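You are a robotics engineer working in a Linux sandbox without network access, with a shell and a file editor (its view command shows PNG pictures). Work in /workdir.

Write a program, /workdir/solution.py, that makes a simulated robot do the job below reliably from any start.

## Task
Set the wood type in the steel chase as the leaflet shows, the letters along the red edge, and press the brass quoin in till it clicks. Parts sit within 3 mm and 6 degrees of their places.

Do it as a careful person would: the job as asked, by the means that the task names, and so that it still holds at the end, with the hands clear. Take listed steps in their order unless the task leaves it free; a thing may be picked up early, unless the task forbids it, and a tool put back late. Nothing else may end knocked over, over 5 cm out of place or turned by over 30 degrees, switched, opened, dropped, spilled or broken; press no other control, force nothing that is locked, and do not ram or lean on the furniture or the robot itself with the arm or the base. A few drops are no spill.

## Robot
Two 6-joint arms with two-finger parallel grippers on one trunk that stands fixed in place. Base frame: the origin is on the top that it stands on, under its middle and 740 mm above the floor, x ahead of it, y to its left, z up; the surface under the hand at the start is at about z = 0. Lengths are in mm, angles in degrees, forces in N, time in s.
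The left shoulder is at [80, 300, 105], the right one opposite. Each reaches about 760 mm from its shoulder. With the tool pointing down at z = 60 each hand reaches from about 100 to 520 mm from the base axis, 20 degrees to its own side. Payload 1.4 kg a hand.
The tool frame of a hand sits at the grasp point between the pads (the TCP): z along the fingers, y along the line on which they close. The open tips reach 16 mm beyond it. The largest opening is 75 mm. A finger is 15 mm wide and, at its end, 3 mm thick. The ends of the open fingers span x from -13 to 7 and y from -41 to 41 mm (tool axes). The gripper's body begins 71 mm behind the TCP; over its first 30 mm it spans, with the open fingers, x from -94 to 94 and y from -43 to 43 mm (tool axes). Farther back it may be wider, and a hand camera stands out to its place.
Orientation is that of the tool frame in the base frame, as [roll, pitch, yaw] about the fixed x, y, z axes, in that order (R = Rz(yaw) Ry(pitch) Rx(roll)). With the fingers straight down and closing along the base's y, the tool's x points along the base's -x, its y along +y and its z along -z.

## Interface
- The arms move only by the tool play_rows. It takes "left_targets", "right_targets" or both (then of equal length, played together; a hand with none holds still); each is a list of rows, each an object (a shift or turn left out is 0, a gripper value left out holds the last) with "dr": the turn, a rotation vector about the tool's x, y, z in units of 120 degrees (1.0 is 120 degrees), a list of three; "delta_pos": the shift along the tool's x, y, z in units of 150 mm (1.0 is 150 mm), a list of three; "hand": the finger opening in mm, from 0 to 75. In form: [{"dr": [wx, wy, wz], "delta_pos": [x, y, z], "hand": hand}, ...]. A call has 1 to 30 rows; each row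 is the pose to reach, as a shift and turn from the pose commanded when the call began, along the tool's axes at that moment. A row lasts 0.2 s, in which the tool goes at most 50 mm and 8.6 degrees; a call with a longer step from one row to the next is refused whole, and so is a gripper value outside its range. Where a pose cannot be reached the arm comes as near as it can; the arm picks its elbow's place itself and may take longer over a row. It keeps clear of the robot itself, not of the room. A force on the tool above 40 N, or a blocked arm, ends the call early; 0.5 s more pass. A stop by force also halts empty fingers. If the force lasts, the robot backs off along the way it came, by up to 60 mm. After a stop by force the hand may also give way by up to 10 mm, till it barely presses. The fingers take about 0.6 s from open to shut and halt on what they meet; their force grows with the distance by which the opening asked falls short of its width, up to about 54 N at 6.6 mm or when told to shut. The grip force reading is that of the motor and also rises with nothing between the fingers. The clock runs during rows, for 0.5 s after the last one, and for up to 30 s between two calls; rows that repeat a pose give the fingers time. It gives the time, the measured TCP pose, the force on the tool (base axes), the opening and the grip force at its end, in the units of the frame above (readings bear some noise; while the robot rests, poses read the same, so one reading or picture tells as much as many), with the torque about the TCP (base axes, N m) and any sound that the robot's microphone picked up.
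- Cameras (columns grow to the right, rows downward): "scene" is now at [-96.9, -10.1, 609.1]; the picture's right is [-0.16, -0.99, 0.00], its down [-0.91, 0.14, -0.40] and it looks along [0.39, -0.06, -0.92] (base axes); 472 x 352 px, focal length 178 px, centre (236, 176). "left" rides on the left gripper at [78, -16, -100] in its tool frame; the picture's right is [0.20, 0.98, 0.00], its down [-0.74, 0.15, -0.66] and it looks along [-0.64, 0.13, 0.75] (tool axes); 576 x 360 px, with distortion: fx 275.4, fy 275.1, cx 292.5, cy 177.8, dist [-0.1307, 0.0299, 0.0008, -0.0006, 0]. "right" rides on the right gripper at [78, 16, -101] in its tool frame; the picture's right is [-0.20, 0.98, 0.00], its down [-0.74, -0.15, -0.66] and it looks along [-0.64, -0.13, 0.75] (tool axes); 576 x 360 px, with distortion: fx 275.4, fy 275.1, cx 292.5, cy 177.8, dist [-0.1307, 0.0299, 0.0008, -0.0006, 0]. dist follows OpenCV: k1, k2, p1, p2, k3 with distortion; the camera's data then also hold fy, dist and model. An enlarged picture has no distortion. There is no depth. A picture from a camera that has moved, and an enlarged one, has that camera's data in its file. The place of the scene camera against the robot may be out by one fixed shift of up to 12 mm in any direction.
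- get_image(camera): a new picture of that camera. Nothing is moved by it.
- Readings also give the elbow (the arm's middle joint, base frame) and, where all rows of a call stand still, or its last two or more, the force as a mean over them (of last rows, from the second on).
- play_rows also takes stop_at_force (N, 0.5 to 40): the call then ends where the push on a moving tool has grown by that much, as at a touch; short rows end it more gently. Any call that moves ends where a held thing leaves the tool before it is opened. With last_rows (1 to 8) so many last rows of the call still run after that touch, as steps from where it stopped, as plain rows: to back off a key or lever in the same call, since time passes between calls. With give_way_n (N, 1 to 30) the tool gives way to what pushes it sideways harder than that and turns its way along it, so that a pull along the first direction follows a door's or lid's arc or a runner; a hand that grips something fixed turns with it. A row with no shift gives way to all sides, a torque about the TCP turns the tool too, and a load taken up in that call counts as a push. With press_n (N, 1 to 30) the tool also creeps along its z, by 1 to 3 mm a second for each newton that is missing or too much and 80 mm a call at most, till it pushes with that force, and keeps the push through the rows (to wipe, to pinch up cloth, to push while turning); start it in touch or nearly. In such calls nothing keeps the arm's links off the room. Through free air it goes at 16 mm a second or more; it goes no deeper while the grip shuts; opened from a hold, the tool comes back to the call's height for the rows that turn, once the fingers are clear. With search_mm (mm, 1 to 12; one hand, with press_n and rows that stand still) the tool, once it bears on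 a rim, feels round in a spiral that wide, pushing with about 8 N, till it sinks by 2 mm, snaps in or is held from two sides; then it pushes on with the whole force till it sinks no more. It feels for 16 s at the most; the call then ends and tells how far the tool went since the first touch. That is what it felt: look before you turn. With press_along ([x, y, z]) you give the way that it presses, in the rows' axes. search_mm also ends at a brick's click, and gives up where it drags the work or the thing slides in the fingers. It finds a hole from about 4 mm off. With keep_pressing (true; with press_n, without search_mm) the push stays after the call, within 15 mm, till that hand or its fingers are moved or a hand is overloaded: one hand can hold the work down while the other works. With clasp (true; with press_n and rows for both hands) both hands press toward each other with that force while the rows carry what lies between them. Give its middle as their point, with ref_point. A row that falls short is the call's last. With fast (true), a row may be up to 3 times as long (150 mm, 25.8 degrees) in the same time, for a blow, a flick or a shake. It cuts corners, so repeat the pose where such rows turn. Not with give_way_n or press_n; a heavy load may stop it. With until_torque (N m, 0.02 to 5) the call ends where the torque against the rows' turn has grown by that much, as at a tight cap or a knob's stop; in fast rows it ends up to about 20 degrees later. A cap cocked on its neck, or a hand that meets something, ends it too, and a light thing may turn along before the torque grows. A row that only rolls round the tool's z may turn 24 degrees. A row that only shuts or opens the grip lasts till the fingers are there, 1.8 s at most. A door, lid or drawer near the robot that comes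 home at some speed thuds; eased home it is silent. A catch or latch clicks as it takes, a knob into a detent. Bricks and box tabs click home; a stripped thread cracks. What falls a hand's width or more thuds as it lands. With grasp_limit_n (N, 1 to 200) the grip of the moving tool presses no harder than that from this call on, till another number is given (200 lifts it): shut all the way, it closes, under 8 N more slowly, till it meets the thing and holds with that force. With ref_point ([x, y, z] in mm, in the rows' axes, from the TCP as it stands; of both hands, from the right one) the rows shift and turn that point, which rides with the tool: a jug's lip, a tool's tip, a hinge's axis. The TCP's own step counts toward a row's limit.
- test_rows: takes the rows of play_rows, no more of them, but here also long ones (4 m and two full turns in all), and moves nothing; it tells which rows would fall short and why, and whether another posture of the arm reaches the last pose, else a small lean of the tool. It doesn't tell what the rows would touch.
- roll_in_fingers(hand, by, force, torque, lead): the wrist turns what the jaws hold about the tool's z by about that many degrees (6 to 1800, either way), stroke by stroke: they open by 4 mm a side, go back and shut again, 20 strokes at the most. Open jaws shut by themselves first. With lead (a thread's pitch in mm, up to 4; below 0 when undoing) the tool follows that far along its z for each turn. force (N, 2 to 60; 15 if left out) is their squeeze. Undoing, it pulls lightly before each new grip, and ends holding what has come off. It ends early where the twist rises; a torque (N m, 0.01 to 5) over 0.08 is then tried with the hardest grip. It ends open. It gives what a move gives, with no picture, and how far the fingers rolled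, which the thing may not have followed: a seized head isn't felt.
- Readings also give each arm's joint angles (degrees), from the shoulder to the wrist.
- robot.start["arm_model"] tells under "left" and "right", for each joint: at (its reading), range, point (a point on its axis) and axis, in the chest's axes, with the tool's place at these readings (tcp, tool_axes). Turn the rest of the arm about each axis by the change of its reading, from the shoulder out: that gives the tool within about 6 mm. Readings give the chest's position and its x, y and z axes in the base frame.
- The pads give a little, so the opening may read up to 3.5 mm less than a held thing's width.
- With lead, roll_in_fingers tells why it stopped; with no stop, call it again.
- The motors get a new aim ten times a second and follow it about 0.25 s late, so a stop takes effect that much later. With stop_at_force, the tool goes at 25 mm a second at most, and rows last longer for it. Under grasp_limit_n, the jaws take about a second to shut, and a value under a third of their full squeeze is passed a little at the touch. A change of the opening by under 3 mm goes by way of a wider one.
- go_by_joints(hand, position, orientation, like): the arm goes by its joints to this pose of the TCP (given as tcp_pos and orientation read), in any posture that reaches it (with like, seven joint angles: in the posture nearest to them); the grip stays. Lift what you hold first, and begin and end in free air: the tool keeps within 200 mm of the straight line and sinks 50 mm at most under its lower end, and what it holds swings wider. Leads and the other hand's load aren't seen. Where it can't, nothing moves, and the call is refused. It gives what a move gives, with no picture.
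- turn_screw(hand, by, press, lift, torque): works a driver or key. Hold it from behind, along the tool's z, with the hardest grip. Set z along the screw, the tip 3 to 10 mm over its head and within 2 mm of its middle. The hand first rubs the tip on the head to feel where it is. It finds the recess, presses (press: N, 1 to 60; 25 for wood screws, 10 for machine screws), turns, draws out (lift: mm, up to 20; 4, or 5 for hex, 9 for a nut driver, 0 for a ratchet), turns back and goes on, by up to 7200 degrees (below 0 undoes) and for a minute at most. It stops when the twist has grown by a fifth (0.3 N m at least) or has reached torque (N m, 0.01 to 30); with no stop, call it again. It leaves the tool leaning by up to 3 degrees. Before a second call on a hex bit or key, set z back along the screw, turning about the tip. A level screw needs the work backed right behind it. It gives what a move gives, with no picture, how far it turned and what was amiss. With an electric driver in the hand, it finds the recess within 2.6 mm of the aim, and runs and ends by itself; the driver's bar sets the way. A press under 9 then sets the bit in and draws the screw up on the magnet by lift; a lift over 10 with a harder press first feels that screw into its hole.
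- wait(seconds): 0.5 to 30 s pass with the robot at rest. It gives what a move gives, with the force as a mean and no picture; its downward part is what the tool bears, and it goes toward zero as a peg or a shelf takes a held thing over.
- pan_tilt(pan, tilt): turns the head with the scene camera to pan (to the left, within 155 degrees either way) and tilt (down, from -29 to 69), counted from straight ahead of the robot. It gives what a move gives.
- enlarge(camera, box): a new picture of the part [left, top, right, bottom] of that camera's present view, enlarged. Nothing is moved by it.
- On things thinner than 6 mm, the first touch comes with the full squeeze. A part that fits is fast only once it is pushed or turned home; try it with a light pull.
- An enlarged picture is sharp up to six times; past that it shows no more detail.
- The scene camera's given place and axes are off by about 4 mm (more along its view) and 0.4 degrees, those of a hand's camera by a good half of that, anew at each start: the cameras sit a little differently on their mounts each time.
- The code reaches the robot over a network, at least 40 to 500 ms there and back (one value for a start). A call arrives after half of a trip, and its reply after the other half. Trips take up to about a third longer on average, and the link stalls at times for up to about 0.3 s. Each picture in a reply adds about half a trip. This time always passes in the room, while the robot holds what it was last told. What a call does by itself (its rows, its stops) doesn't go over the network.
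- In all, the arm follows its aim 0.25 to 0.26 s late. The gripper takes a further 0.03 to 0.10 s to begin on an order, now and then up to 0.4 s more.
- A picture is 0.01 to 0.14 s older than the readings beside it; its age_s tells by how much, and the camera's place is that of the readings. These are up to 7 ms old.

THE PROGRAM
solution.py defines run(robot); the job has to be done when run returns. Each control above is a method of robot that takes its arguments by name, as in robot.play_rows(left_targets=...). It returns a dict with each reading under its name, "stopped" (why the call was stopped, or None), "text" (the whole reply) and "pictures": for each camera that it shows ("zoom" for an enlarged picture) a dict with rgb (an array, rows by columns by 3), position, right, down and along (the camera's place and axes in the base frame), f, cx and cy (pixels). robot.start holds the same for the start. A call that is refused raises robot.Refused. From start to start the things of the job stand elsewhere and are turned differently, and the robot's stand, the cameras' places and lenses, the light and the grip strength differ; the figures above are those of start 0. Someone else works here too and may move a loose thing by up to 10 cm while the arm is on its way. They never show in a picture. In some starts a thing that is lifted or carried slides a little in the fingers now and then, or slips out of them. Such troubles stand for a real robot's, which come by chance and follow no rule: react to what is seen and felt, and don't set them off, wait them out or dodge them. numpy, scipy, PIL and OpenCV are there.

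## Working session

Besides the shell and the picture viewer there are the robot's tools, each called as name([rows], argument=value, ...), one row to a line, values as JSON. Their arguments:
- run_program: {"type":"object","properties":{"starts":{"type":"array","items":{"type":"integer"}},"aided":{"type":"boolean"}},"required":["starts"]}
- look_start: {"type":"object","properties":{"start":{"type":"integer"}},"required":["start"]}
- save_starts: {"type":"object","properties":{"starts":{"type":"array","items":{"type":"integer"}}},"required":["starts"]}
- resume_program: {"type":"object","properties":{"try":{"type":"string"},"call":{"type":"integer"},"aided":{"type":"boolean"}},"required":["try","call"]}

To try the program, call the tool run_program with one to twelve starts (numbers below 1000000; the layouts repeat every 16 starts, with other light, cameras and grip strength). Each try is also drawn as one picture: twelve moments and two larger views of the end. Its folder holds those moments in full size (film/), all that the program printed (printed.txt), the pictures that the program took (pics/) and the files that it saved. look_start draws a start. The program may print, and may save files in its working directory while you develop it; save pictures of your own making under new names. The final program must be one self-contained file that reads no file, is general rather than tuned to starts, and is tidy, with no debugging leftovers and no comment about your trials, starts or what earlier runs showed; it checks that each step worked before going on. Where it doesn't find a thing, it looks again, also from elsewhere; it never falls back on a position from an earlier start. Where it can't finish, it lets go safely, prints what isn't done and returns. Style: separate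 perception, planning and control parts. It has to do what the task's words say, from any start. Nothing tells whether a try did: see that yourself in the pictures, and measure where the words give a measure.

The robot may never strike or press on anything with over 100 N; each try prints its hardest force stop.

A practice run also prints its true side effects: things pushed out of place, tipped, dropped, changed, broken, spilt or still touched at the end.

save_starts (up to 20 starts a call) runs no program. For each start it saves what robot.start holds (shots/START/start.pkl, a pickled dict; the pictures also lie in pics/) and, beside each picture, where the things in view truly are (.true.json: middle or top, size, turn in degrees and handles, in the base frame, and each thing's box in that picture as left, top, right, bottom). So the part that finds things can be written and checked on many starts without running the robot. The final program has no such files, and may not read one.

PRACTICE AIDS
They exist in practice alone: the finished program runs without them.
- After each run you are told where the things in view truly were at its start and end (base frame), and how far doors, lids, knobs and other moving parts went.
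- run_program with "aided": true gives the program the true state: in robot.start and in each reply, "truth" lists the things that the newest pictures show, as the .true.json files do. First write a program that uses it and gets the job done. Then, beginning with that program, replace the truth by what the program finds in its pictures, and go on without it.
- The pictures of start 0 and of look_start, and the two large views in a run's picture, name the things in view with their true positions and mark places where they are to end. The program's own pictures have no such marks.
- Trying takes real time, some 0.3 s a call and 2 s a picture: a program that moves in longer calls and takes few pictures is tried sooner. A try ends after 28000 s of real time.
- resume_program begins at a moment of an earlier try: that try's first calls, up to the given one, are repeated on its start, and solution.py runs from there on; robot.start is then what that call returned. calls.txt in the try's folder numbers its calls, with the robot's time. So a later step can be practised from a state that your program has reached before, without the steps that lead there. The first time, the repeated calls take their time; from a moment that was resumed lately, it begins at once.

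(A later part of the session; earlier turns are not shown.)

```bash
cd /workdir && cat src/p6_plans*
```

```text
# ======================================================================================
# Planning: where the arms may go, and how each part gets to its place
# ======================================================================================

CARRY = 46          # height of a carried part's underside over the table
HOVER = 45          # how far back from a grasp the hand stops to look
STEEPEST = 38       # the most that the hand leans near the table
SET_TIPS = 12       # height of the fingertips on a part that is to be set: they clear the chase


@dataclass
class Grasp:
    """A hold on a part: the tool's pose in the part's frame, and the width between the fingers."""
    arm: "Arm"
    pose: np.ndarray
    width: float
    opening: float = 0.0    # of the fingers on their way in and out
    cost: float = 0.0
    skew: float = 0.0       # by which the closing fingers turn the part, where the hand has no room square to it

    @property
    def first_opening(self):
        return min(self.opening + 0.45 * abs(self.skew), 75)

    def tool_at(self, pose):
        """The tool's pose as it takes a part that lies at this pose."""
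        tool = pose @ self.pose
        if not self.skew:
            return tool
        pinch = pose_of(apply(tool, [-4, 0, TIP - 4]))
        return pinch @ pose_of(rotation=turn(EZ * self.skew)) @ inverse(pinch) @ tool


@dataclass
class Move:
    """A grasp, and where the part is put down for another one; None where it goes into the chase."""
    grasp: Grasp
    rest: np.ndarray
    cost: float


@lru_cache
def hand_points(opening):
    """Points all over the fingers, the hand's body and its camera."""
    points = [raster(np.linspace(-100, -4, 9), np.linspace(-44, 44, 9), [-67, -96, -125]),
              raster(np.linspace(10, 88, 7), np.linspace(-22, 22, 3), [-92, -112])]
    levels, backs, thicks = np.array(FINGER[::-1]).T
    for z in np.r_[np.arange(TIP, -20, -4), -28, -37, -46, -60]:
        back, thick = np.interp(z, levels, backs), np.interp(z, levels, thicks)
        xs = np.linspace(back, FINGER_FRONT, round((FINGER_FRONT - back) / 6) + 1)
        points.append(raster(xs, np.outer([1, -1], [opening / 2, opening / 2 + thick]).ravel(), [z]))
    return np.vstack(points)


def lean_of(tool):
    return math.degrees(math.acos(np.clip(-tool[2, 2], -1, 1)))


def backed(tool, distance):
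    return shifted(tool, -distance * tool[:3, 2])


def steepest(part):
    """The most that a hand at this part leans."""
    return 64 if part.is_on_end else STEEPEST


def hover_over(tool):
    if lean_of(tool) > STEEPEST + 10:
        return backed(tool, HOVER + 10)
    return shifted(backed(tool, HOVER / 2), EZ * HOVER / 2)


class Space:
    """A map of how high things stand, widened by margins."""

    LOW, SHAPE, CELL = np.array([-300, -900]), (600, 900), 2.0
    MARGINS = (2, 6, 12)

    def __init__(self, scene, postures, without=None):
        """postures are the joint angles at which each arm stands while the other one moves."""
        self.idle = {arm: other.kinematics.balls(angles) for arm in postures
                     for other, angles in postures.items() if other is not arm}
        self.effort = 0     # poses looked at
        heights = np.zeros(self.SHAPE, np.float32)
        solids = [scene.mat.corners, *STAND]
        for thing in scene.around(without):
            berth = np.array([0, 10, 10]) * thing.is_on_end
            solids += [apply(thing.pose, box_corners(low - berth, high + berth)) for low, high in thing.kind.solids]
        for points in sorted(solids, key=lambda points: points[:, 2].max()):
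            cells = np.round(16 * (points[:, 1::-1] - self.LOW[::-1]) / self.CELL).astype(np.int32)
            cv2.fillConvexPoly(heights, cv2.convexHull(cells), points[:, 2].max(), shift=4)
        x = self.LOW[0] + self.CELL * np.arange(self.SHAPE[0])
        heights = np.maximum(heights, np.float32((x - scene.leaflet_foot) * LEAFLET_SLOPE)[:, None])
        self.maps = [cv2.dilate(heights, cv2.getStructuringElement(cv2.MORPH_ELLIPSE, (margin + 1,) * 2)) + min(margin, 7)
                     for margin in self.MARGINS]

    def _cells(self, points):
        cells = np.clip(np.round((points[:, :2] - self.LOW) / self.CELL), 0, np.subtract(self.SHAPE, 1))
        return tuple(cells.astype(int).T)

    def heights(self, points):
        return self.maps[0][self._cells(points)]

    def margin(self, points):
        """The widest of the margins that all these points keep; 0 for none."""
        cells = self._cells(points)
        return max((margin for margin, heights in zip(self.MARGINS, self.maps) if (points[:, 2] > heights[cells]).all()), default=0)

    def has_room(self, kind, rest):
        """Whether a part can be put down on the mat at this pose."""
        return self.margin(apply(rest, kind.edges.points) + 8 * EZ) >= 6

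    def pose_cost(self, arm, tool, opening, carried=None):
        """How awkward a pose of the tool is; infinite where it can't be taken."""
        self.effort += 1
        if arm.kinematics.room(arm.kinematics.solve(tool)) < -8:
            return math.inf
        hand = hand_points(round(opening))
        if carried is not None:
            hand = np.vstack([hand, carried])
        margin = self.margin(apply(tool, hand))
        if not margin:
            return math.inf
        angles = arm.solve(tool)
        room = arm.kinematics.room(angles)
        if room < 3:
            return math.inf
        to_base = arm.kinematics.base_gap(angles, apply(arm.kinematics.forward(angles), hand_points(75)))
        balls = arm.kinematics.balls(angles)
        links = apply(tool @ inverse(arm.kinematics.forward(angles)), balls[balls[:, 4] > 0, :3])
        skin = (links[:, None] + BALL * balls[balls[:, 4] > 0, 3, None, None]).reshape(-1, 3)
        others = self.idle[arm]
        to_other = (norm(balls[:, None, :3] - others[:, :3], axis=2) - balls[:, None, 3] - others[:, 3]).min()
        if to_base < 1 or to_other < 10 or not self.margin(skin):
            return math.inf
        reach = norm(tool[:2, 3] - arm.kinematics.points[0, :2])
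        return (3 / margin + 6 / room + 20 / (to_base + 3) + (lean_of(tool) / 40) ** 2 + (max(reach - 400, 0) / 110) ** 2)

    def routes(self, arm, target, opening, carried=None):
        """Joint angles along each free way to a pose: straight, over the top, or drawn in to the base."""
        start, end = arm.angles, arm.angles_for(target)
        ends = arm.pose, target
        base = arm.kinematics.points[0]

        def drawn_in(tool, height):
            heading = unit((tool[:3, 3] - base) * [1, 1, 0])
            upright = turn_onto(tool[:3, 2], -EZ) @ tool[:3, :3]
            return pose_of(base * [1, 1, 0] + 270 * heading + height * EZ, upright)

        detours = [[], *([shifted(tool, EZ * rise) for tool in ends] for rise in (25, 60)),
                   [drawn_in(ends[0], 110)], [drawn_in(ends[1], 110)], [drawn_in(tool, 110) for tool in ends],
                   [shifted(ends[0], EZ * 40), *(drawn_in(tool, 150) for tool in ends), shifted(ends[1], EZ * 40)]]
        for limit in (2.5, math.inf):
            for detour in detours:
                stops = [start, *map(arm.solve, detour), end]
                if any(arm.kinematics.room(angles) < 1 for angles in stops[1:-1]):
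                    continue
                path = [angles for a, b in zip(stops, stops[1:]) for angles in arm.kinematics.sweep(a, b)]
                costs = [self.pose_cost(arm, arm.pose_at(angles), opening if row > 2 else max(opening, arm.opening), carried)
                         for row, angles in enumerate(path)]
                if max(costs[1:], default=0) < min(limit + max(costs[0], costs[-1]), math.inf):
                    yield path


def tool_axes(closing, approach):
    return np.array([np.cross(closing, approach), closing, approach]).T


def setting_grasps(arm, kind):
    """The holds by which an arm sets a part: across its depth, with the fingers clear of its left neighbour."""
    facing = -arm.outward
    if kind.is_block:
        offset = max((13.5 if facing > 0 else 8) - kind.width / 2, 0)
    else:
        offset = 10 * facing        # so that the hand's camera sees one end
    pose = pose_of([offset, 0, SET_TIPS + 3 * (kind is QUOIN) + TIP], tool_axes(-EY * facing, -EZ))
    poses = [pose, HALF_TURN @ pose] if kind.reversible else [pose]
    return [Grasp(arm, pose, kind.depth) for pose in poses]


def setting_costs(space, chase, arms, slot):
    """How awkward a slot is for each arm that reaches it."""
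    tools = {arm: shifted(chase.pose @ slot.pose @ setting_grasps(arm, slot.kind)[0].pose, EZ * 45) for arm in arms}
    costs = {arm: 1.5 * space.pose_cost(arm, tool, slot.kind.depth) for arm, tool in tools.items()}
    return {arm: cost for arm, cost in costs.items() if cost < math.inf}


def moving_grasps(arm, part, thorough):
    """Holds across either of a part's level sides, with the hand upright or leaning. They are at its
    middle; the thorough ones also higher up, and toward the ends of a long part."""
    kind = part.kind
    upward = np.abs(part.pose[2, :3]).argmax()
    down = -np.eye(3)[upward] * np.sign(part.pose[2, upward])
    sizes = kind.high - kind.low
    leans = (0, -20, 20, -STEEPEST, STEEPEST) + (-10, 10, -29, 29, -45, 45) * thorough
    rises, offsets = (0, 0.2 * sizes[upward]), (0,) if kind.is_block else (10, 35, -35)
    if part.is_on_end:
        leans, rises, offsets = (-70, -62, -52, 52, 62, 70), (10, 30), (0,)
    elif upward == 1 and not kind.is_block:
        rises = np.add(rises, 4 - sizes[upward] / 2)
    for axis, sign, lean, rise, offset in itertools.product(range(3), (1, -1), leans, rises[:1 + thorough], offsets[:1 + 2 * thorough]):
        if axis != upward and sizes[axis] < 60:
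            closing = sign * np.eye(3)[axis]
            approach = turn(closing * lean) @ down
            tips = EZ * (kind.height if axis == 2 else kind.body) / 2 - approach * (1 + abs(lean) / 15)
            tips = tips - rise * down + offset * np.cross(closing, down)
            yield Grasp(arm, pose_of(tips - TIP * approach, tool_axes(closing, approach)), sizes[axis],
                        cost=1.5 * (rise > rises[0]) + 1.5 * (abs(offset) > 10))


def can_set(arm, kind, grasp):
    """Whether a hold, as it has turned out, is near enough to one for setting."""
    steps = [step_between(planned.pose, grasp) for planned in setting_grasps(arm, kind)]
    return any(abs(x) < (4 if kind.is_block else 15) and -3.5 < z < 5 and norm(swing) < 12 for x, _, z, *swing in steps)


def put_down_pose(kind, rest, grasp, ground):
    """How a part is held as it is let go to fall into a pose of rest; None where it wouldn't."""
    tool = rest @ grasp
    excess = lean_of(tool) - steepest(Thing(kind, rest))
    if excess > (18 if kind.is_block else 6):
        return None
    if excess > 0 and kind.is_block:
        rest = nudged(rest, np.r_[0, 0, 0, unit(np.cross(tool[:3, 2], -EZ)) * excess])
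    return ground.rested(kind, rest)


class Planner:
    """Finds the fewest moves that bring a part to its slot or, with no slot, out of the way."""

    EFFORT = 8000       # poses that are looked at for each number of moves

    def __init__(self, scene, postures, part, slot, barred=()):
        self.scene, self.arms, self.part, self.kind, self.slot = scene, list(postures), part, part.kind, slot
        self.space, self.barred = Space(scene, postures, part), barred
        self.setters = setting_costs(self.space, scene.chase, self.arms, slot) if slot else {}
        self.onward = {}

    def priced(self, grasp, pose):
        """The grasp with its opening, and the cost added that it has for a part at this pose."""
        tool, best = grasp.tool_at(pose), replace(grasp, cost=math.inf)
        if lean_of(tool) > steepest(Thing(self.kind, pose)) + 8 or any(
                arm is grasp.arm and np.less(gap_between(tool, failed), (8, 8)).all() for arm, failed in self.barred):
            return best
        if grasp.skew and not self.space.margin(apply(tool @ inverse(grasp.pose), self.kind.edges.points) + 8 * EZ):
            return best
        for room, penalty in ((12, 0), (6, 1)):
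            if best.cost > penalty + 1.5:
                opened = replace(grasp, opening=grasp.width + room)
                opened.cost = self.space.pose_cost(grasp.arm, tool, opened.first_opening) + penalty
                best = min(best, opened, key=lambda each: each.cost)
        if best.cost < math.inf:
            best.cost += grasp.cost + 0.3 * self.space.pose_cost(grasp.arm, hover_over(tool), best.first_opening)
        return best

    def grasps(self, pose, thorough, skews=(0,)):
        """The best of the holds by which the part can be moved from a pose."""
        grasps = [self.priced(replace(grasp, skew=skew), pose) for arm in self.arms
                  for grasp in moving_grasps(arm, Thing(self.kind, pose), thorough) for skew in skews]
        return sorted((grasp for grasp in grasps if grasp.cost < math.inf), key=lambda grasp: grasp.cost)[:30]

    @cached_property
    def first_grasps(self):
        return self.grasps(self.part.pose, True) or self.grasps(self.part.pose, True, (-27, 27))

    def direct(self, pose):
        moves = [Move(grasp, None, grasp.cost + cost) for arm, cost in self.setters.items()
                 for grasp in (self.priced(grasp, pose) for grasp in setting_grasps(arm, self.kind))]
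        return min(moves, key=lambda move: move.cost, default=Move(None, None, math.inf))

    @cached_property
    def spots(self):
        """Free places on the mat, the handy ones first."""
        cells = apply(self.scene.mat.pose, raster(range(-110, 111, 20), range(-360, 361, 20), [0]))
        radius = norm(self.kind.high[:2])
        free = np.min([thing.distance(cells + 8 * EZ) for thing in self.scene.around(self.part)], 0)
        free = np.minimum(free, self.scene.mat.inset(cells) + 15) - radius
        merit = np.minimum(free, 55) - 0.12 * norm(cells - self.scene.chase.middle, axis=1) - 0.05 * norm(cells - self.part.middle, axis=1)
        spots = []
        for index in np.argsort(-merit):
            if free[index] > (12 if self.kind.is_block else -35) and all(norm(cells[index] - spot) > 55 for spot in spots):
                spots.append(cells[index])
        return spots[:14]

    def rests(self, upright):
        """Poses of rest at the free places."""
        sides = SIDES[:1] if upright else SIDES[::-1] if self.slot else SIDES[:4 + 2 * self.kind.is_block]
        for spot, side, yaw in itertools.product(self.spots, sides, range(0, 360, 30)):
            rotation = turn(EZ * yaw) @ side
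            lowest = (rotation[2] * np.array([self.kind.low, self.kind.high])).min(0).sum()
            yield pose_of(spot - rotation @ self.kind.middle * [1, 1, 0] - EZ * lowest, rotation)

    def relay(self, grasps, relays, patience):
        """The cheapest putting down from one of these grasps, as the first of so many.
        patience is the number of rests that are still tried once one will do."""
        best, tried = Move(None, None, math.inf), 0
        for index, rest in enumerate(self.rests(relays == 1) if grasps else ()):
            tried += best.cost < math.inf
            if tried > patience or self.space.effort > self.EFFORT:
                break
            limit = steepest(Thing(self.kind, rest)) + (18 if self.kind.is_block else 6)
            fitting = [grasp for grasp in grasps if lean_of(rest @ grasp.pose) < limit]
            if not fitting or not self.space.has_room(self.kind, rest):
                continue
            for grasp in fitting:
                if grasp.cost + self.onward.get((index, relays), 0) + 0.5 > best.cost:
                    break
                down = self.priced(replace(grasp, skew=0), put_down_pose(self.kind, rest, grasp.pose, self.scene.ground))
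                if down.cost < best.cost:
                    if (index, relays) not in self.onward:
                        self.onward[index, relays] = self.best(rest, relays - 1).cost if self.slot else 0
                    cost = down.cost + self.onward[index, relays]
                    if cost < best.cost:
                        best = Move(replace(grasp, opening=min(grasp.opening, down.opening)), rest, cost)
        return best

    def best(self, pose, relays):
        """The cheapest first move of those that set the part after so many puttings down."""
        if not relays:
            return self.direct(pose)
        first = pose is self.part.pose
        grasps = self.first_grasps if first else self.grasps(pose, False)
        return self.relay(grasps, relays, 60 if first and relays == 1 else 0)

    def next_move(self):
        """The move to make next; None where there is none."""
        best = Move(None, None, math.inf)
        for relays in range(4 if self.setters else 0 if self.slot else 3):
            if best.cost > 5 * relays + 2 and (relays < 2 or best.cost == math.inf):
                self.space.effort = 0
                move = self.best(self.part.pose, relays)
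                move.cost += 3 * relays
                best = min(best, move, key=lambda move: move.cost)
        return best if best.cost < math.inf else None

    def next_rest(self, grasp):
        """Where to put down the part that is held so; None where there is no place."""
        for relays in (1, 2, 3):
            self.space.effort = 0
            move = self.relay([grasp], relays, 60 if relays == 1 else 0)
            if move.cost < math.inf:
                return move
        return None


def blockers(scene, postures, part, slot, barred):
    """The loose parts in the way of the hand that would take this one, were they not there."""
    move = Planner(replace(scene, loose=[part]), postures, part, slot, barred).next_move()
    if not move:
        return []
    hand = apply(move.grasp.tool_at(part.pose), hand_points(round(move.grasp.first_opening)))
    gaps = {other: other.distance(hand).min() for other in scene.loose if other is not part}
    return sorted((other for other in gaps if gaps[other] < 30), key=gaps.get)


def clear_spots(scene, arm):
    """Bare places on the mat in easy reach of an arm, the best first."""
    cells = apply(scene.mat.pose, raster(range(-100, 101, 20), range(-340, 341, 20), [0]))
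    free = np.min([scene.mat.inset(cells)] + [thing.distance(cells) for thing in scene.things], 0)
    reach = norm((cells - arm.kinematics.points[0])[:, :2], axis=1)
    merit = np.minimum(free, 90) - 0.2 * np.abs(reach - 320) - 0.1 * norm(cells - scene.mat.pose[:3, 3], axis=1)
    return cells[np.argsort(-merit)][:72:12]


def side_views(space, arms, chase):
    """How awkward it is for each arm to look at the rows from the robot's side, and the tool's pose for that."""
    for arm, heading, lean in itertools.product(arms, (0, -15, 15), (15, 5)):
        rotation = chase.pose[:3, :3] @ upright(heading - 90) @ turn(-EY * lean)
        tool = pose_of(chase.middle - rotation @ (arm.mount[:3, 3] + [-85, 0, 215]), rotation)
        yield space.pose_cost(arm, tool, 75) + abs(heading) / 15 + (lean < 10), arm, tool


def viewpoints(space, arms, spot):
    """Arms and tool poses from which a hand's camera looks down on a spot, the handiest first."""
    found = []
    for arm, heading, lean in itertools.product(arms, range(0, 360, 45), (-20, 0, 20)):
        rotation = upright(heading) @ turn(EY * lean)
        tool = pose_of(spot - rotation @ (arm.mount[:3, 3] + [-85, 0, 225]), rotation)
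        found.append((space.pose_cost(arm, tool, 75), arm, tool))
    return [(arm, tool) for cost, arm, tool in sorted(found, key=lambda each: each[0]) if cost < math.inf]
```

```bash
cd /workdir && cat src/p7_arm* src/p8_eyes*
```

```text
# ======================================================================================
# Control: one arm
# ======================================================================================

DEAD_BAND = np.array([0.28, 0.6, 0.6, 0.35, 0.33, 0.48])   # degrees that each joint trails by, at first
HEAVY = np.array([0, 1, 1, 0, 0, 0], bool)      # joints that stick, and then move by a jerk


def take_picture(robot, camera, box=None):
    if box is None:
        return View(robot.get_image(camera=camera)["pictures"][camera])
    return View(robot.enlarge(camera=camera, box=[int(edge) for edge in box])["pictures"]["zoom"])


class ArmModel:
    """Learns from located pictures where the tool truly is at given joint readings."""

    PRIOR = [1] * 3 + [2.5] * 3 + [0.1, 0.2, 0.6, 0.6] + [13] * 3 + [0.7] * 2 + [0.5] * 3 + [0.3] * 3 + [0.12] * 6
    SAG, PLAY = [0, 0, 1.2, 1.2], [-0.1, 0, 0, 0, -0.05, -0.1]
    NOISE = np.array([0.6, 0.6, 0.4, 0.12, 0.12, 0.15])

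    def __init__(self, kinematics):
        self.kinematics = kinematics
        self.weights = np.r_[np.zeros(6), self.SAG, np.zeros(11), self.PLAY]
        self.doubt = np.diag(np.square(self.PRIOR))
        self.last_fix = None

    def _causes(self, angles, senses):
        """What offsets, sag, the base's seat, the camera's seat and play do to the tool."""
        tool, points, axes = self.kinematics.chain(angles)
        tcp = tool[:3, 3]
        joints = np.vstack([np.radians(np.cross(axes, tcp - points)).T, axes.T])
        wrist = points[5] + axes[5] * ((points[4] - points[5]) @ axes[5])
        masses = ((1.2, points[1:3].mean(0), 1), (1.0, points[2:4].mean(0), 2), (0.4, points[3], 2),
                  (0.7, wrist, 3), (0.7, wrist + 75 * tool[:3, 2], 5))
        torques = [sum(-9.81e-3 * mass * np.cross(at - points[j], EZ) @ axes[j]
                       for mass, at, link in masses if link >= j) for j in range(1, 5)]
        base_tilt = np.vstack([np.radians(np.cross([EX, EY], tcp - points[0])).T, np.eye(3, 2)])
        return np.hstack([joints, joints[:, 1:5] * torques, np.eye(6, 3), base_tilt,
                          np.kron(np.eye(2), tool[:3, :3]), joints * senses])

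    def error(self, angles, senses):
        """The step from the pose that is read to the true one."""
        step = self._causes(angles, senses) @ self.weights
        if self.last_fix:
            there, left_over = self.last_fix
            step = step + left_over * math.exp(-(norm(angles - there) / 30) ** 2)
        return step

    def error_doubt(self, angles, senses):
        causes = self._causes(angles, senses)
        return causes @ self.doubt @ causes.T + np.diag(self.NOISE ** 2)

    def learn(self, angles, senses, step, anchored):
        """Takes in a measured error; its x and y count only where the grid cell is beyond doubt."""
        used = slice(0 if anchored else 2, 6)
        causes = self._causes(angles, senses)
        gain = self.doubt @ causes[used].T @ np.linalg.inv(self.error_doubt(angles, senses)[used, used])
        self.weights = self.weights + gain @ (step - causes @ self.weights)[used]
        self.doubt = self.doubt - gain @ causes[used] @ self.doubt
        self.last_fix = angles, step - causes @ self.weights


class Arm:
    """Moves one hand to true poses, leading each joint by what its friction holds back."""

    def __init__(self, robot, side):
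        start = robot.start
        self.robot, self.side, self.outward = robot, side, 1 if side == "left" else -1
        chest = pose_of(start["chest position"], np.array(start["chest axes"]).T)
        self.kinematics = Kinematics(start["arm_model"][side], chest)
        self.model = ArmModel(self.kinematics)
        self.bias, self.band = np.zeros(6), DEAD_BAND
        self.senses = np.zeros(6)
        self.heard = []         # the sounds during this arm's moves
        self._take(start)
        self.given_mount = inverse(self.reading) @ View(start["pictures"][side]).pose
        self.mount = self.given_mount
        self.held = None        # the part in the hand, with its pose in the tool's frame
        self.command = self.reading         # the pose that the robot was last told
        self.is_synced = False              # whether that is known exactly
        self.aim = self.goal = self.angles  # that pose's joint angles, and those it is meant to bring about

    def _take(self, reply):
        rotation = Rotation.from_euler("xyz", reply[self.side + "_orientation"], degrees=True)
        self.reading = pose_of(reply[self.side + "_tcp_pos"], rotation.as_matrix())
        self.opening = reply[self.side + "_opening"]
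        self.force = np.array(reply[self.side + "_ft_force"])
        self.heard.append(reply.get("heard") or "")
        self.reply = reply

    def _angles_of(self, reading):
        angles = self.kinematics.solve(reading)
        if angles is None:
            raise Trouble(f"a pose is out of the {self.side} arm's reach")
        return angles

    @property
    def angles(self):
        return self._angles_of(self.reading)

    @property
    def pose(self):
        """Where the tool truly is, as well as is known."""
        return nudged(self.reading, self.model.error(self.angles, self.senses))

    def pose_at(self, angles):
        return nudged(self.kinematics.forward(angles), self.model.error(angles, self.senses))

    def solve(self, target, rounds=1):
        """The joint readings at which the tool truly is at the target; None out of reach."""
        angles = self.kinematics.solve(target)
        for _ in range(rounds):
            if angles is not None:
                angles = self.kinematics.solve(nudged(target, -self.model.error(angles, self.senses)))
        return angles

    def angles_for(self, target):
        angles = self.solve(target, 3)
        if angles is None:
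            raise Trouble(f"a pose is out of the {self.side} arm's reach")
        return angles

    def sync(self):
        """Makes the robot's commanded pose known again, by sending it to where it is."""
        orientation = Rotation.from_matrix(self.reading[:3, :3]).as_euler("xyz", degrees=True)
        self.command = self.reading
        self.aim = self.goal = self.angles
        self.is_synced = False
        with suppress(self.robot.Refused):
            self._take(self.robot.go_by_joints(hand=self.side, position=self.command[:3, 3].tolist(),
                                               orientation=orientation.tolist()))
            self.is_synced = True
        trace('sync', self.is_synced)

    def _rows(self, commands, opening):
        rows, turned = [], np.zeros(3)
        for command in commands:
            local = inverse(self.command) @ command
            short_way = turn_vector(local[:3, :3])
            turned = min(short_way, short_way - 360 * unit(short_way), key=lambda way, last=turned: norm(way - last))
            rows.append({"delta_pos": (local[:3, 3] / 150).tolist(), "dr": (turned / 120).tolist()})
            if opening is not None:
                rows[-1]["hand"] = float(opening)
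        return {self.side + "_targets": rows}

    def can_follow(self, path):
        """Whether the robot can go through these joint angles without meeting itself."""
        commands = [self.kinematics.forward(angles + self.bias) for angles in path[::-1][::len(path) // 30 + 1][::-1]]
        try:
            return "short" not in self.robot.test_rows(**self._rows(commands, None))["text"]
        except self.robot.Refused:
            return False

    def play(self, commands, opening=None):
        """Plays commanded poses, and checks that nothing stopped them and that the part is still held."""
        commands = [pose for start, end in zip([self.command, *commands], commands) for pose in line(start, end, 46, 8)]
        for first in range(0, len(commands), 30):
            batch = commands[first:first + 30]
            try:
                self._take(self.robot.play_rows(**self._rows(batch, opening)))
            except self.robot.Refused as refusal:
                raise Trouble(f"a move was refused: {refusal}") from refusal
            self.command, stopped = batch[-1], self.reply["stopped"]
            if stopped or "short" in self.reply["text"]:
                trace('STOP', self.reply['stopped'], [l for l in self.reply['text'].split('\n') if 'short' in l], self.opening, self.reading[:3, 3].round())
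                self.sync()
            if self.held and self.opening < np.ptp(self.held.corners[:, 1]) / 2:
                name, self.held = self.held.kind.name, None
                raise Trouble(f"the {name} slipped out of the {self.side} hand")
            if self.command is not batch[-1]:
                raise Trouble(f"the {self.side} arm was stopped: {stopped or 'out of reach'}")

    def run_joints(self, path, free=True, opening=None):
        """Goes through joint angles; free of contact, it learns from what each joint falls short."""
        start = previous = self.angles if free else self.goal
        commands = []
        for angles in path:
            self.senses = np.clip(self.senses + (angles - previous) / 0.035, -1, 1)
            self.aim = np.where(angles == previous, self.aim, angles + self.bias + self.senses * self.band)
            commands.append(self.kinematics.forward(self.aim))
            previous = angles
        self.goal = path[-1]
        self.play(commands + commands[-1:], opening)
        if free:
            telling = (self.goal != start) & (~HEAVY | (np.abs(self.angles - start) > 0.3))
            short = np.clip(self.goal - self.angles, -0.25, 0.25) * telling
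            self.bias = np.clip(self.bias + 0.55 * short, -DEAD_BAND, DEAD_BAND)
            self.band = np.clip(self.band + 0.15 * short * self.senses, 0.5 * DEAD_BAND, 1.6 * DEAD_BAND)

    def glide(self, *targets, pace=12, free=True, opening=None):
        """Goes in straight lines through true poses, at pace mm a row. Where the way isn't free, they
        may lie beyond what the tool meets; it then pushes like a spring."""
        stops = [self.kinematics.forward(angles)
                 for angles in (self.angles if free else self.goal, *map(self.angles_for, targets))]
        self.run_joints([self._angles_of(pose) for start, end in zip(stops, stops[1:])
                         for pose in line(start, end, pace, min(pace / 2, 6))], free, opening)

    def _trim(self, step):
        """Makes a small step with the light joints alone."""
        weights, change = np.array([3, 3, 1, 2, 2, 4]), np.zeros(6)
        slope = self.kinematics.jacobian(self.angles)[:, ~HEAVY]
        change[~HEAVY] = np.linalg.lstsq(slope * weights[:, None], step * weights, rcond=None)[0]
        self.run_joints([self.angles + change * (np.abs(change) > 0.04)])

    def settle(self, target, tolerance=0.8, pace=12):
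        """Goes to a true pose and trims what is left; gives the distance that remains."""
        self.glide(target, pace=pace)
        for _ in range(4):
            step = step_between(self.pose, target)
            if norm(step[:2]) > 2.5 + tolerance or abs(step[2]) > 1 + tolerance:
                self.glide(target, pace=pace)
            elif norm(step[:2]) > tolerance or norm(step[3:]) > 0.4 + tolerance:
                self._trim(step)
            else:
                break
        trace('   settle', _, step_between(target, self.pose).round(1))
        return gap_between(self.pose, target)[0]

    def relax(self):
        """Stops pushing."""
        self.goal, self.aim = self.angles, self.angles + self.bias
        self.play([self.kinematics.forward(self.aim)])

    def grip(self, opening):
        self.play([self.command], opening)

    def view(self):
        """A picture by this hand's camera, posed where the camera is thought to be."""
        view = take_picture(self.robot, self.side)
        self.reading = view.pose @ inverse(self.given_mount)
        view.pose = self.pose @ self.mount
        return view

    def fix(self, camera, anchored):
        """Takes in where the camera truly was for its last picture."""
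        self.model.learn(self.angles, self.senses, step_between(self.reading, camera @ inverse(self.mount)), anchored)
# ======================================================================================
# Control: taking pictures, and keeping the scene and the arms' models up to date
# ======================================================================================


class Eyes:
    """Looks through the head's camera and those of the hands."""

    SHARP = 1.7     # pixels per mm that it takes to tell the parts apart

    def __init__(self, robot, arms):
        self.robot, self.arms = robot, arms
        self.scene = None
        self.head = None        # the true pose of the scene camera

    def _enlarged(self, camera, whole, corner, size):
        view = take_picture(self.robot, camera, [*corner, *(corner + size)])
        view.pose = whole.pose
        match_exposure([view], whole)
        return view

    def _tiles(self, camera, whole, points):
        """Enlarged pictures that cover some points of a whole one."""
        pixels = np.clip(whole.project(points), 0, whole.size)
        size = np.round(whole.size / np.clip(self.SHARP / whole.scale(points.mean(0)), 1, 6))
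        low = np.minimum(pixels.min(0), whole.size - size)
        high = np.maximum(pixels.max(0) - size, low)
        counts = np.ceil((high - low) / (size - 2)).astype(int) + 1
        return [self._enlarged(camera, whole, corner, size) for corner in raster(*map(np.linspace, low, high, counts))]

    def _hide_arms(self, view):
        for arm in self.arms:
            for start, end, radius in arm.kinematics.bones(arm.angles):
                view.hide(np.vstack([start + BALL * (radius + 10), end + BALL * (radius + 10)]))

    def _hide_hand(self, arm, view, with_part=True):
        tool = view.pose @ inverse(arm.mount)
        for hull in hand_hulls(arm.opening):
            view.hide(apply(tool, hull))
        if with_part and arm.held:
            view.hide((apply(tool, arm.held.corners)[:, None] + 2 * BALL).reshape(-1, 3))

    def survey(self):
        """Goes over the whole table with the scene camera."""
        whole = take_picture(self.robot, "scene")
        if self.scene:
            whole.pose = self.head
        self._hide_arms(whole)
        mat = self.scene.mat.pose if self.scene else sight_mat(whole)
        if mat is None:
            return
        low, high = (0, mat[1, 3] - 500), (TABLE[1][0], mat[1, 3] + 500)
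        tiles = self._tiles("scene", whole, box_corners([*low, 0], [*high, 30]))
        for tile in tiles:
            self._hide_arms(tile)
        if not self.scene:
            mat = find_mat(whole, tiles, mat)
            if mat is None:
                return
            self.scene, self.head = Scene(mat), whole.pose
        top = top_view(tiles, low, high, LEVEL, 1.5)
        self.scene.take_in(top)
        trace('survey', len(tiles), [k.name for k in self.scene.missing], pic=(top, self.scene.things))

    def look(self, arm):
        """A picture by the arm's camera; where the mat shows, the arm learns its true pose from it."""
        view = arm.view()
        self._hide_hand(arm, view)
        expected, doubt = view.eye.copy(), arm.model.error_doubt(arm.angles, arm.senses)[:2, :2]
        camera = locate_on_grid([view], self.scene.mat.pose)
        if camera is not None:
            view.pose = camera
            anchored = anchor(view, self.scene, expected, doubt)
            arm.fix(view.pose, anchored)
        trace('look', arm.side, ((view.eye - expected).round(1), anchored) if camera is not None else 'NOT LOCATED')
        return view

    def zoom(self, arm, whole, points, with_part=True):
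        """An enlarged picture of some points of the hand's last view."""
        pixels = whole.project(points)
        size = np.round(np.clip(max((np.ptp(pixels, axis=0) + 40) / whole.size), 0.25, 1) * whole.size)
        corner = np.clip((pixels.min(0) + pixels.max(0) - size) / 2, 0, whole.size - size)
        view = self._enlarged(arm.side, whole, corner, size)
        view.cast = whole.cast
        self._hide_hand(arm, view, with_part)
        return view

    def _top(self, views, spot, reach):
        top = top_view(views, spot[:2] - reach, spot[:2] + reach, LEVEL, 1.5)
        top.cast = views[0].cast
        return top

    def review(self, whole, spot):
        """Brings the parts about a spot up to date."""
        if whole.pose[2, 2] < -0.4:
            self.scene.review(self._top([whole], spot, 130), whole)

    def scan(self, arm, spot):
        """Looks closely over the area about a spot."""
        whole = self.look(arm)
        tiles = self._tiles(arm.side, whole, spot + box_corners([-90, -90, 0], [90, 90, 0]))
        for tile in tiles:
            tile.cast = whole.cast
            self._hide_hand(arm, tile)
        top = self._top([whole, *tiles], spot, 130)
        self.scene.take_in(top)
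        trace('scan', spot.round(), len(tiles), [k.name for k in self.scene.missing], pic=(top, self.scene.things))

    def find_fingers(self, arm):
        """Measures how the camera sits on the hand, by the open fingers; they need a plain background."""
        view = self.zoom(arm, arm.view(), apply(arm.pose, box_corners([0, -50, 0], [10, 50, 32])))
        view.pose = arm.given_mount
        mount = mount_from_fingers(view, arm.opening)
        if mount is not None:
            arm.mount = mount
        trace('fingers', arm.side, None if mount is None else step_between(arm.given_mount, mount)[:3].round(1))
        return mount is not None

    def inspect(self, arm, part):
        """Measures a loose part from close by, and reviews what lies about it.
        Gives the part that is found in its place, if any."""
        scene, whole = self.scene, self.look(arm)
        scene.loose.remove(part)
        ground, others = scene.ground, scene.things
        view = self.zoom(arm, whole, part.corners)
        rough = fit_resting(whole, part.kind, part.pose, ground, others, 3)
        seen = fit_resting(view, part.kind, rough.pose, ground, others, 1.2)
        trace('inspect', part.kind.name, round(seen.score, 2), step_between(part.pose, seen.pose).round(1), pic=(view, [seen]))
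        if not seen.is_sure or seen.tilt > 45 or not seen.kind.is_block:
            rival = identify(Finder(self._top([whole, view], part.middle, 110), ground), whole, part.middle, scene, seen)
            rival = best_of([rival, fit_resting(view, rival.kind, rival.pose, ground, others, 1.2)])
            trace('rival', rival.kind.name, round(rival.score, 2), step_between(part.pose, rival.pose).round(1), pic=(whole, [rival]))
            if rival.score > seen.score + 0.04:
                seen = rival
        if seen.kind is S and seen.is_sure and seen.tilt < 45:
            seen = right_way_round(view, seen)
        if scene.admits(seen):
            scene.loose.append(seen)
        seen.range = 0      # the whole picture has nothing to add
        self.review(whole, part.middle)
        return seen if seen in scene.loose else None

    def measure_held(self, arm, whole):
        """Fits the part in the fingers anew."""
        tool = whole.pose @ inverse(arm.mount)
        view = self.zoom(arm, whole, apply(tool, arm.held.corners), with_part=False)
        seen = fit_held(view, arm.held.kind, tool, tool @ arm.held.pose)
        trace('held', seen.kind.name, round(seen.score, 2), arm.opening, pic=(view, [seen]))
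        arm.held = replace(seen, pose=inverse(tool) @ seen.pose)

    def see_chase(self, arm):
        """Measures the chase anew; gives the picture."""
        scene, whole = self.scene, self.look(arm)
        seen = fit(whole, CHASE, scene.chase.pose, [3, 3, 0.01, 0.01, 0.01, 3], 2, scene.around(scene.chase))
        trace('chase', round(seen.score, 2), step_between(scene.chase.pose, seen.pose).round(2), pic=(whole, [seen]))
        if seen.score < 0.45:
            seen = find_chase(self._top([whole], scene.chase.middle, 200))
            if seen is None:
                raise Trouble("the chase isn't where it was")
        scene.move_chase(seen)
        return whole

    def _keep(self, seen, whole):
        """Goes by a fit in the chase where it is good enough; else looks for what is there."""
        if seen.score > 0.42:
            self.scene.loose.append(seen)
        else:
            self.review(whole, seen.middle)

    def check(self, arm, part, slot):
        """Measures a part that was left in or near its slot; it is forgotten where it doesn't show."""
        scene, whole = self.scene, self.see_chase(arm)
        scene.loose.remove(part)
        view = self.zoom(arm, whole, part.corners)
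        seen = fit_in_chase(view, part, scene.chase.pose @ slot.pose, scene.things)
        trace('check', part.kind.name, round(seen.score, 2), slot.offset(seen, scene.chase).round(1), pic=(view, [seen]))
        self._keep(seen, whole)

    def check_row(self, arm):
        """Measures the last row anew. A part that has left its slot counts as loose again, as do those after it."""
        scene, whole = self.scene, self.see_chase(arm)
        view = self.zoom(arm, whole, scene.chase.corners)
        filled = SLOTS[:len(scene.placed)]
        trace('row', pic=(view, scene.placed))
        for index, (part, slot) in enumerate(zip(scene.placed, filled)):
            if slot.row < filled[-1].row:
                continue
            home, others = scene.chase.pose @ slot.pose, scene.around(part)
            if part.kind.is_block:
                seen = fit_in_chase(view, part, home, others)
            else:
                seen = fit_from_the_side(view, part.kind, home, others)
            trace('   in row', part.kind.name, round(seen.score, 2), slot.offset(seen, scene.chase).round(1))
            if seen.score < 0.3 or not slot.holds(seen, scene.chase):
                scene.loose += scene.placed[index + 1:]
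                del scene.placed[index:]
                self._keep(seen, whole)
                return
```

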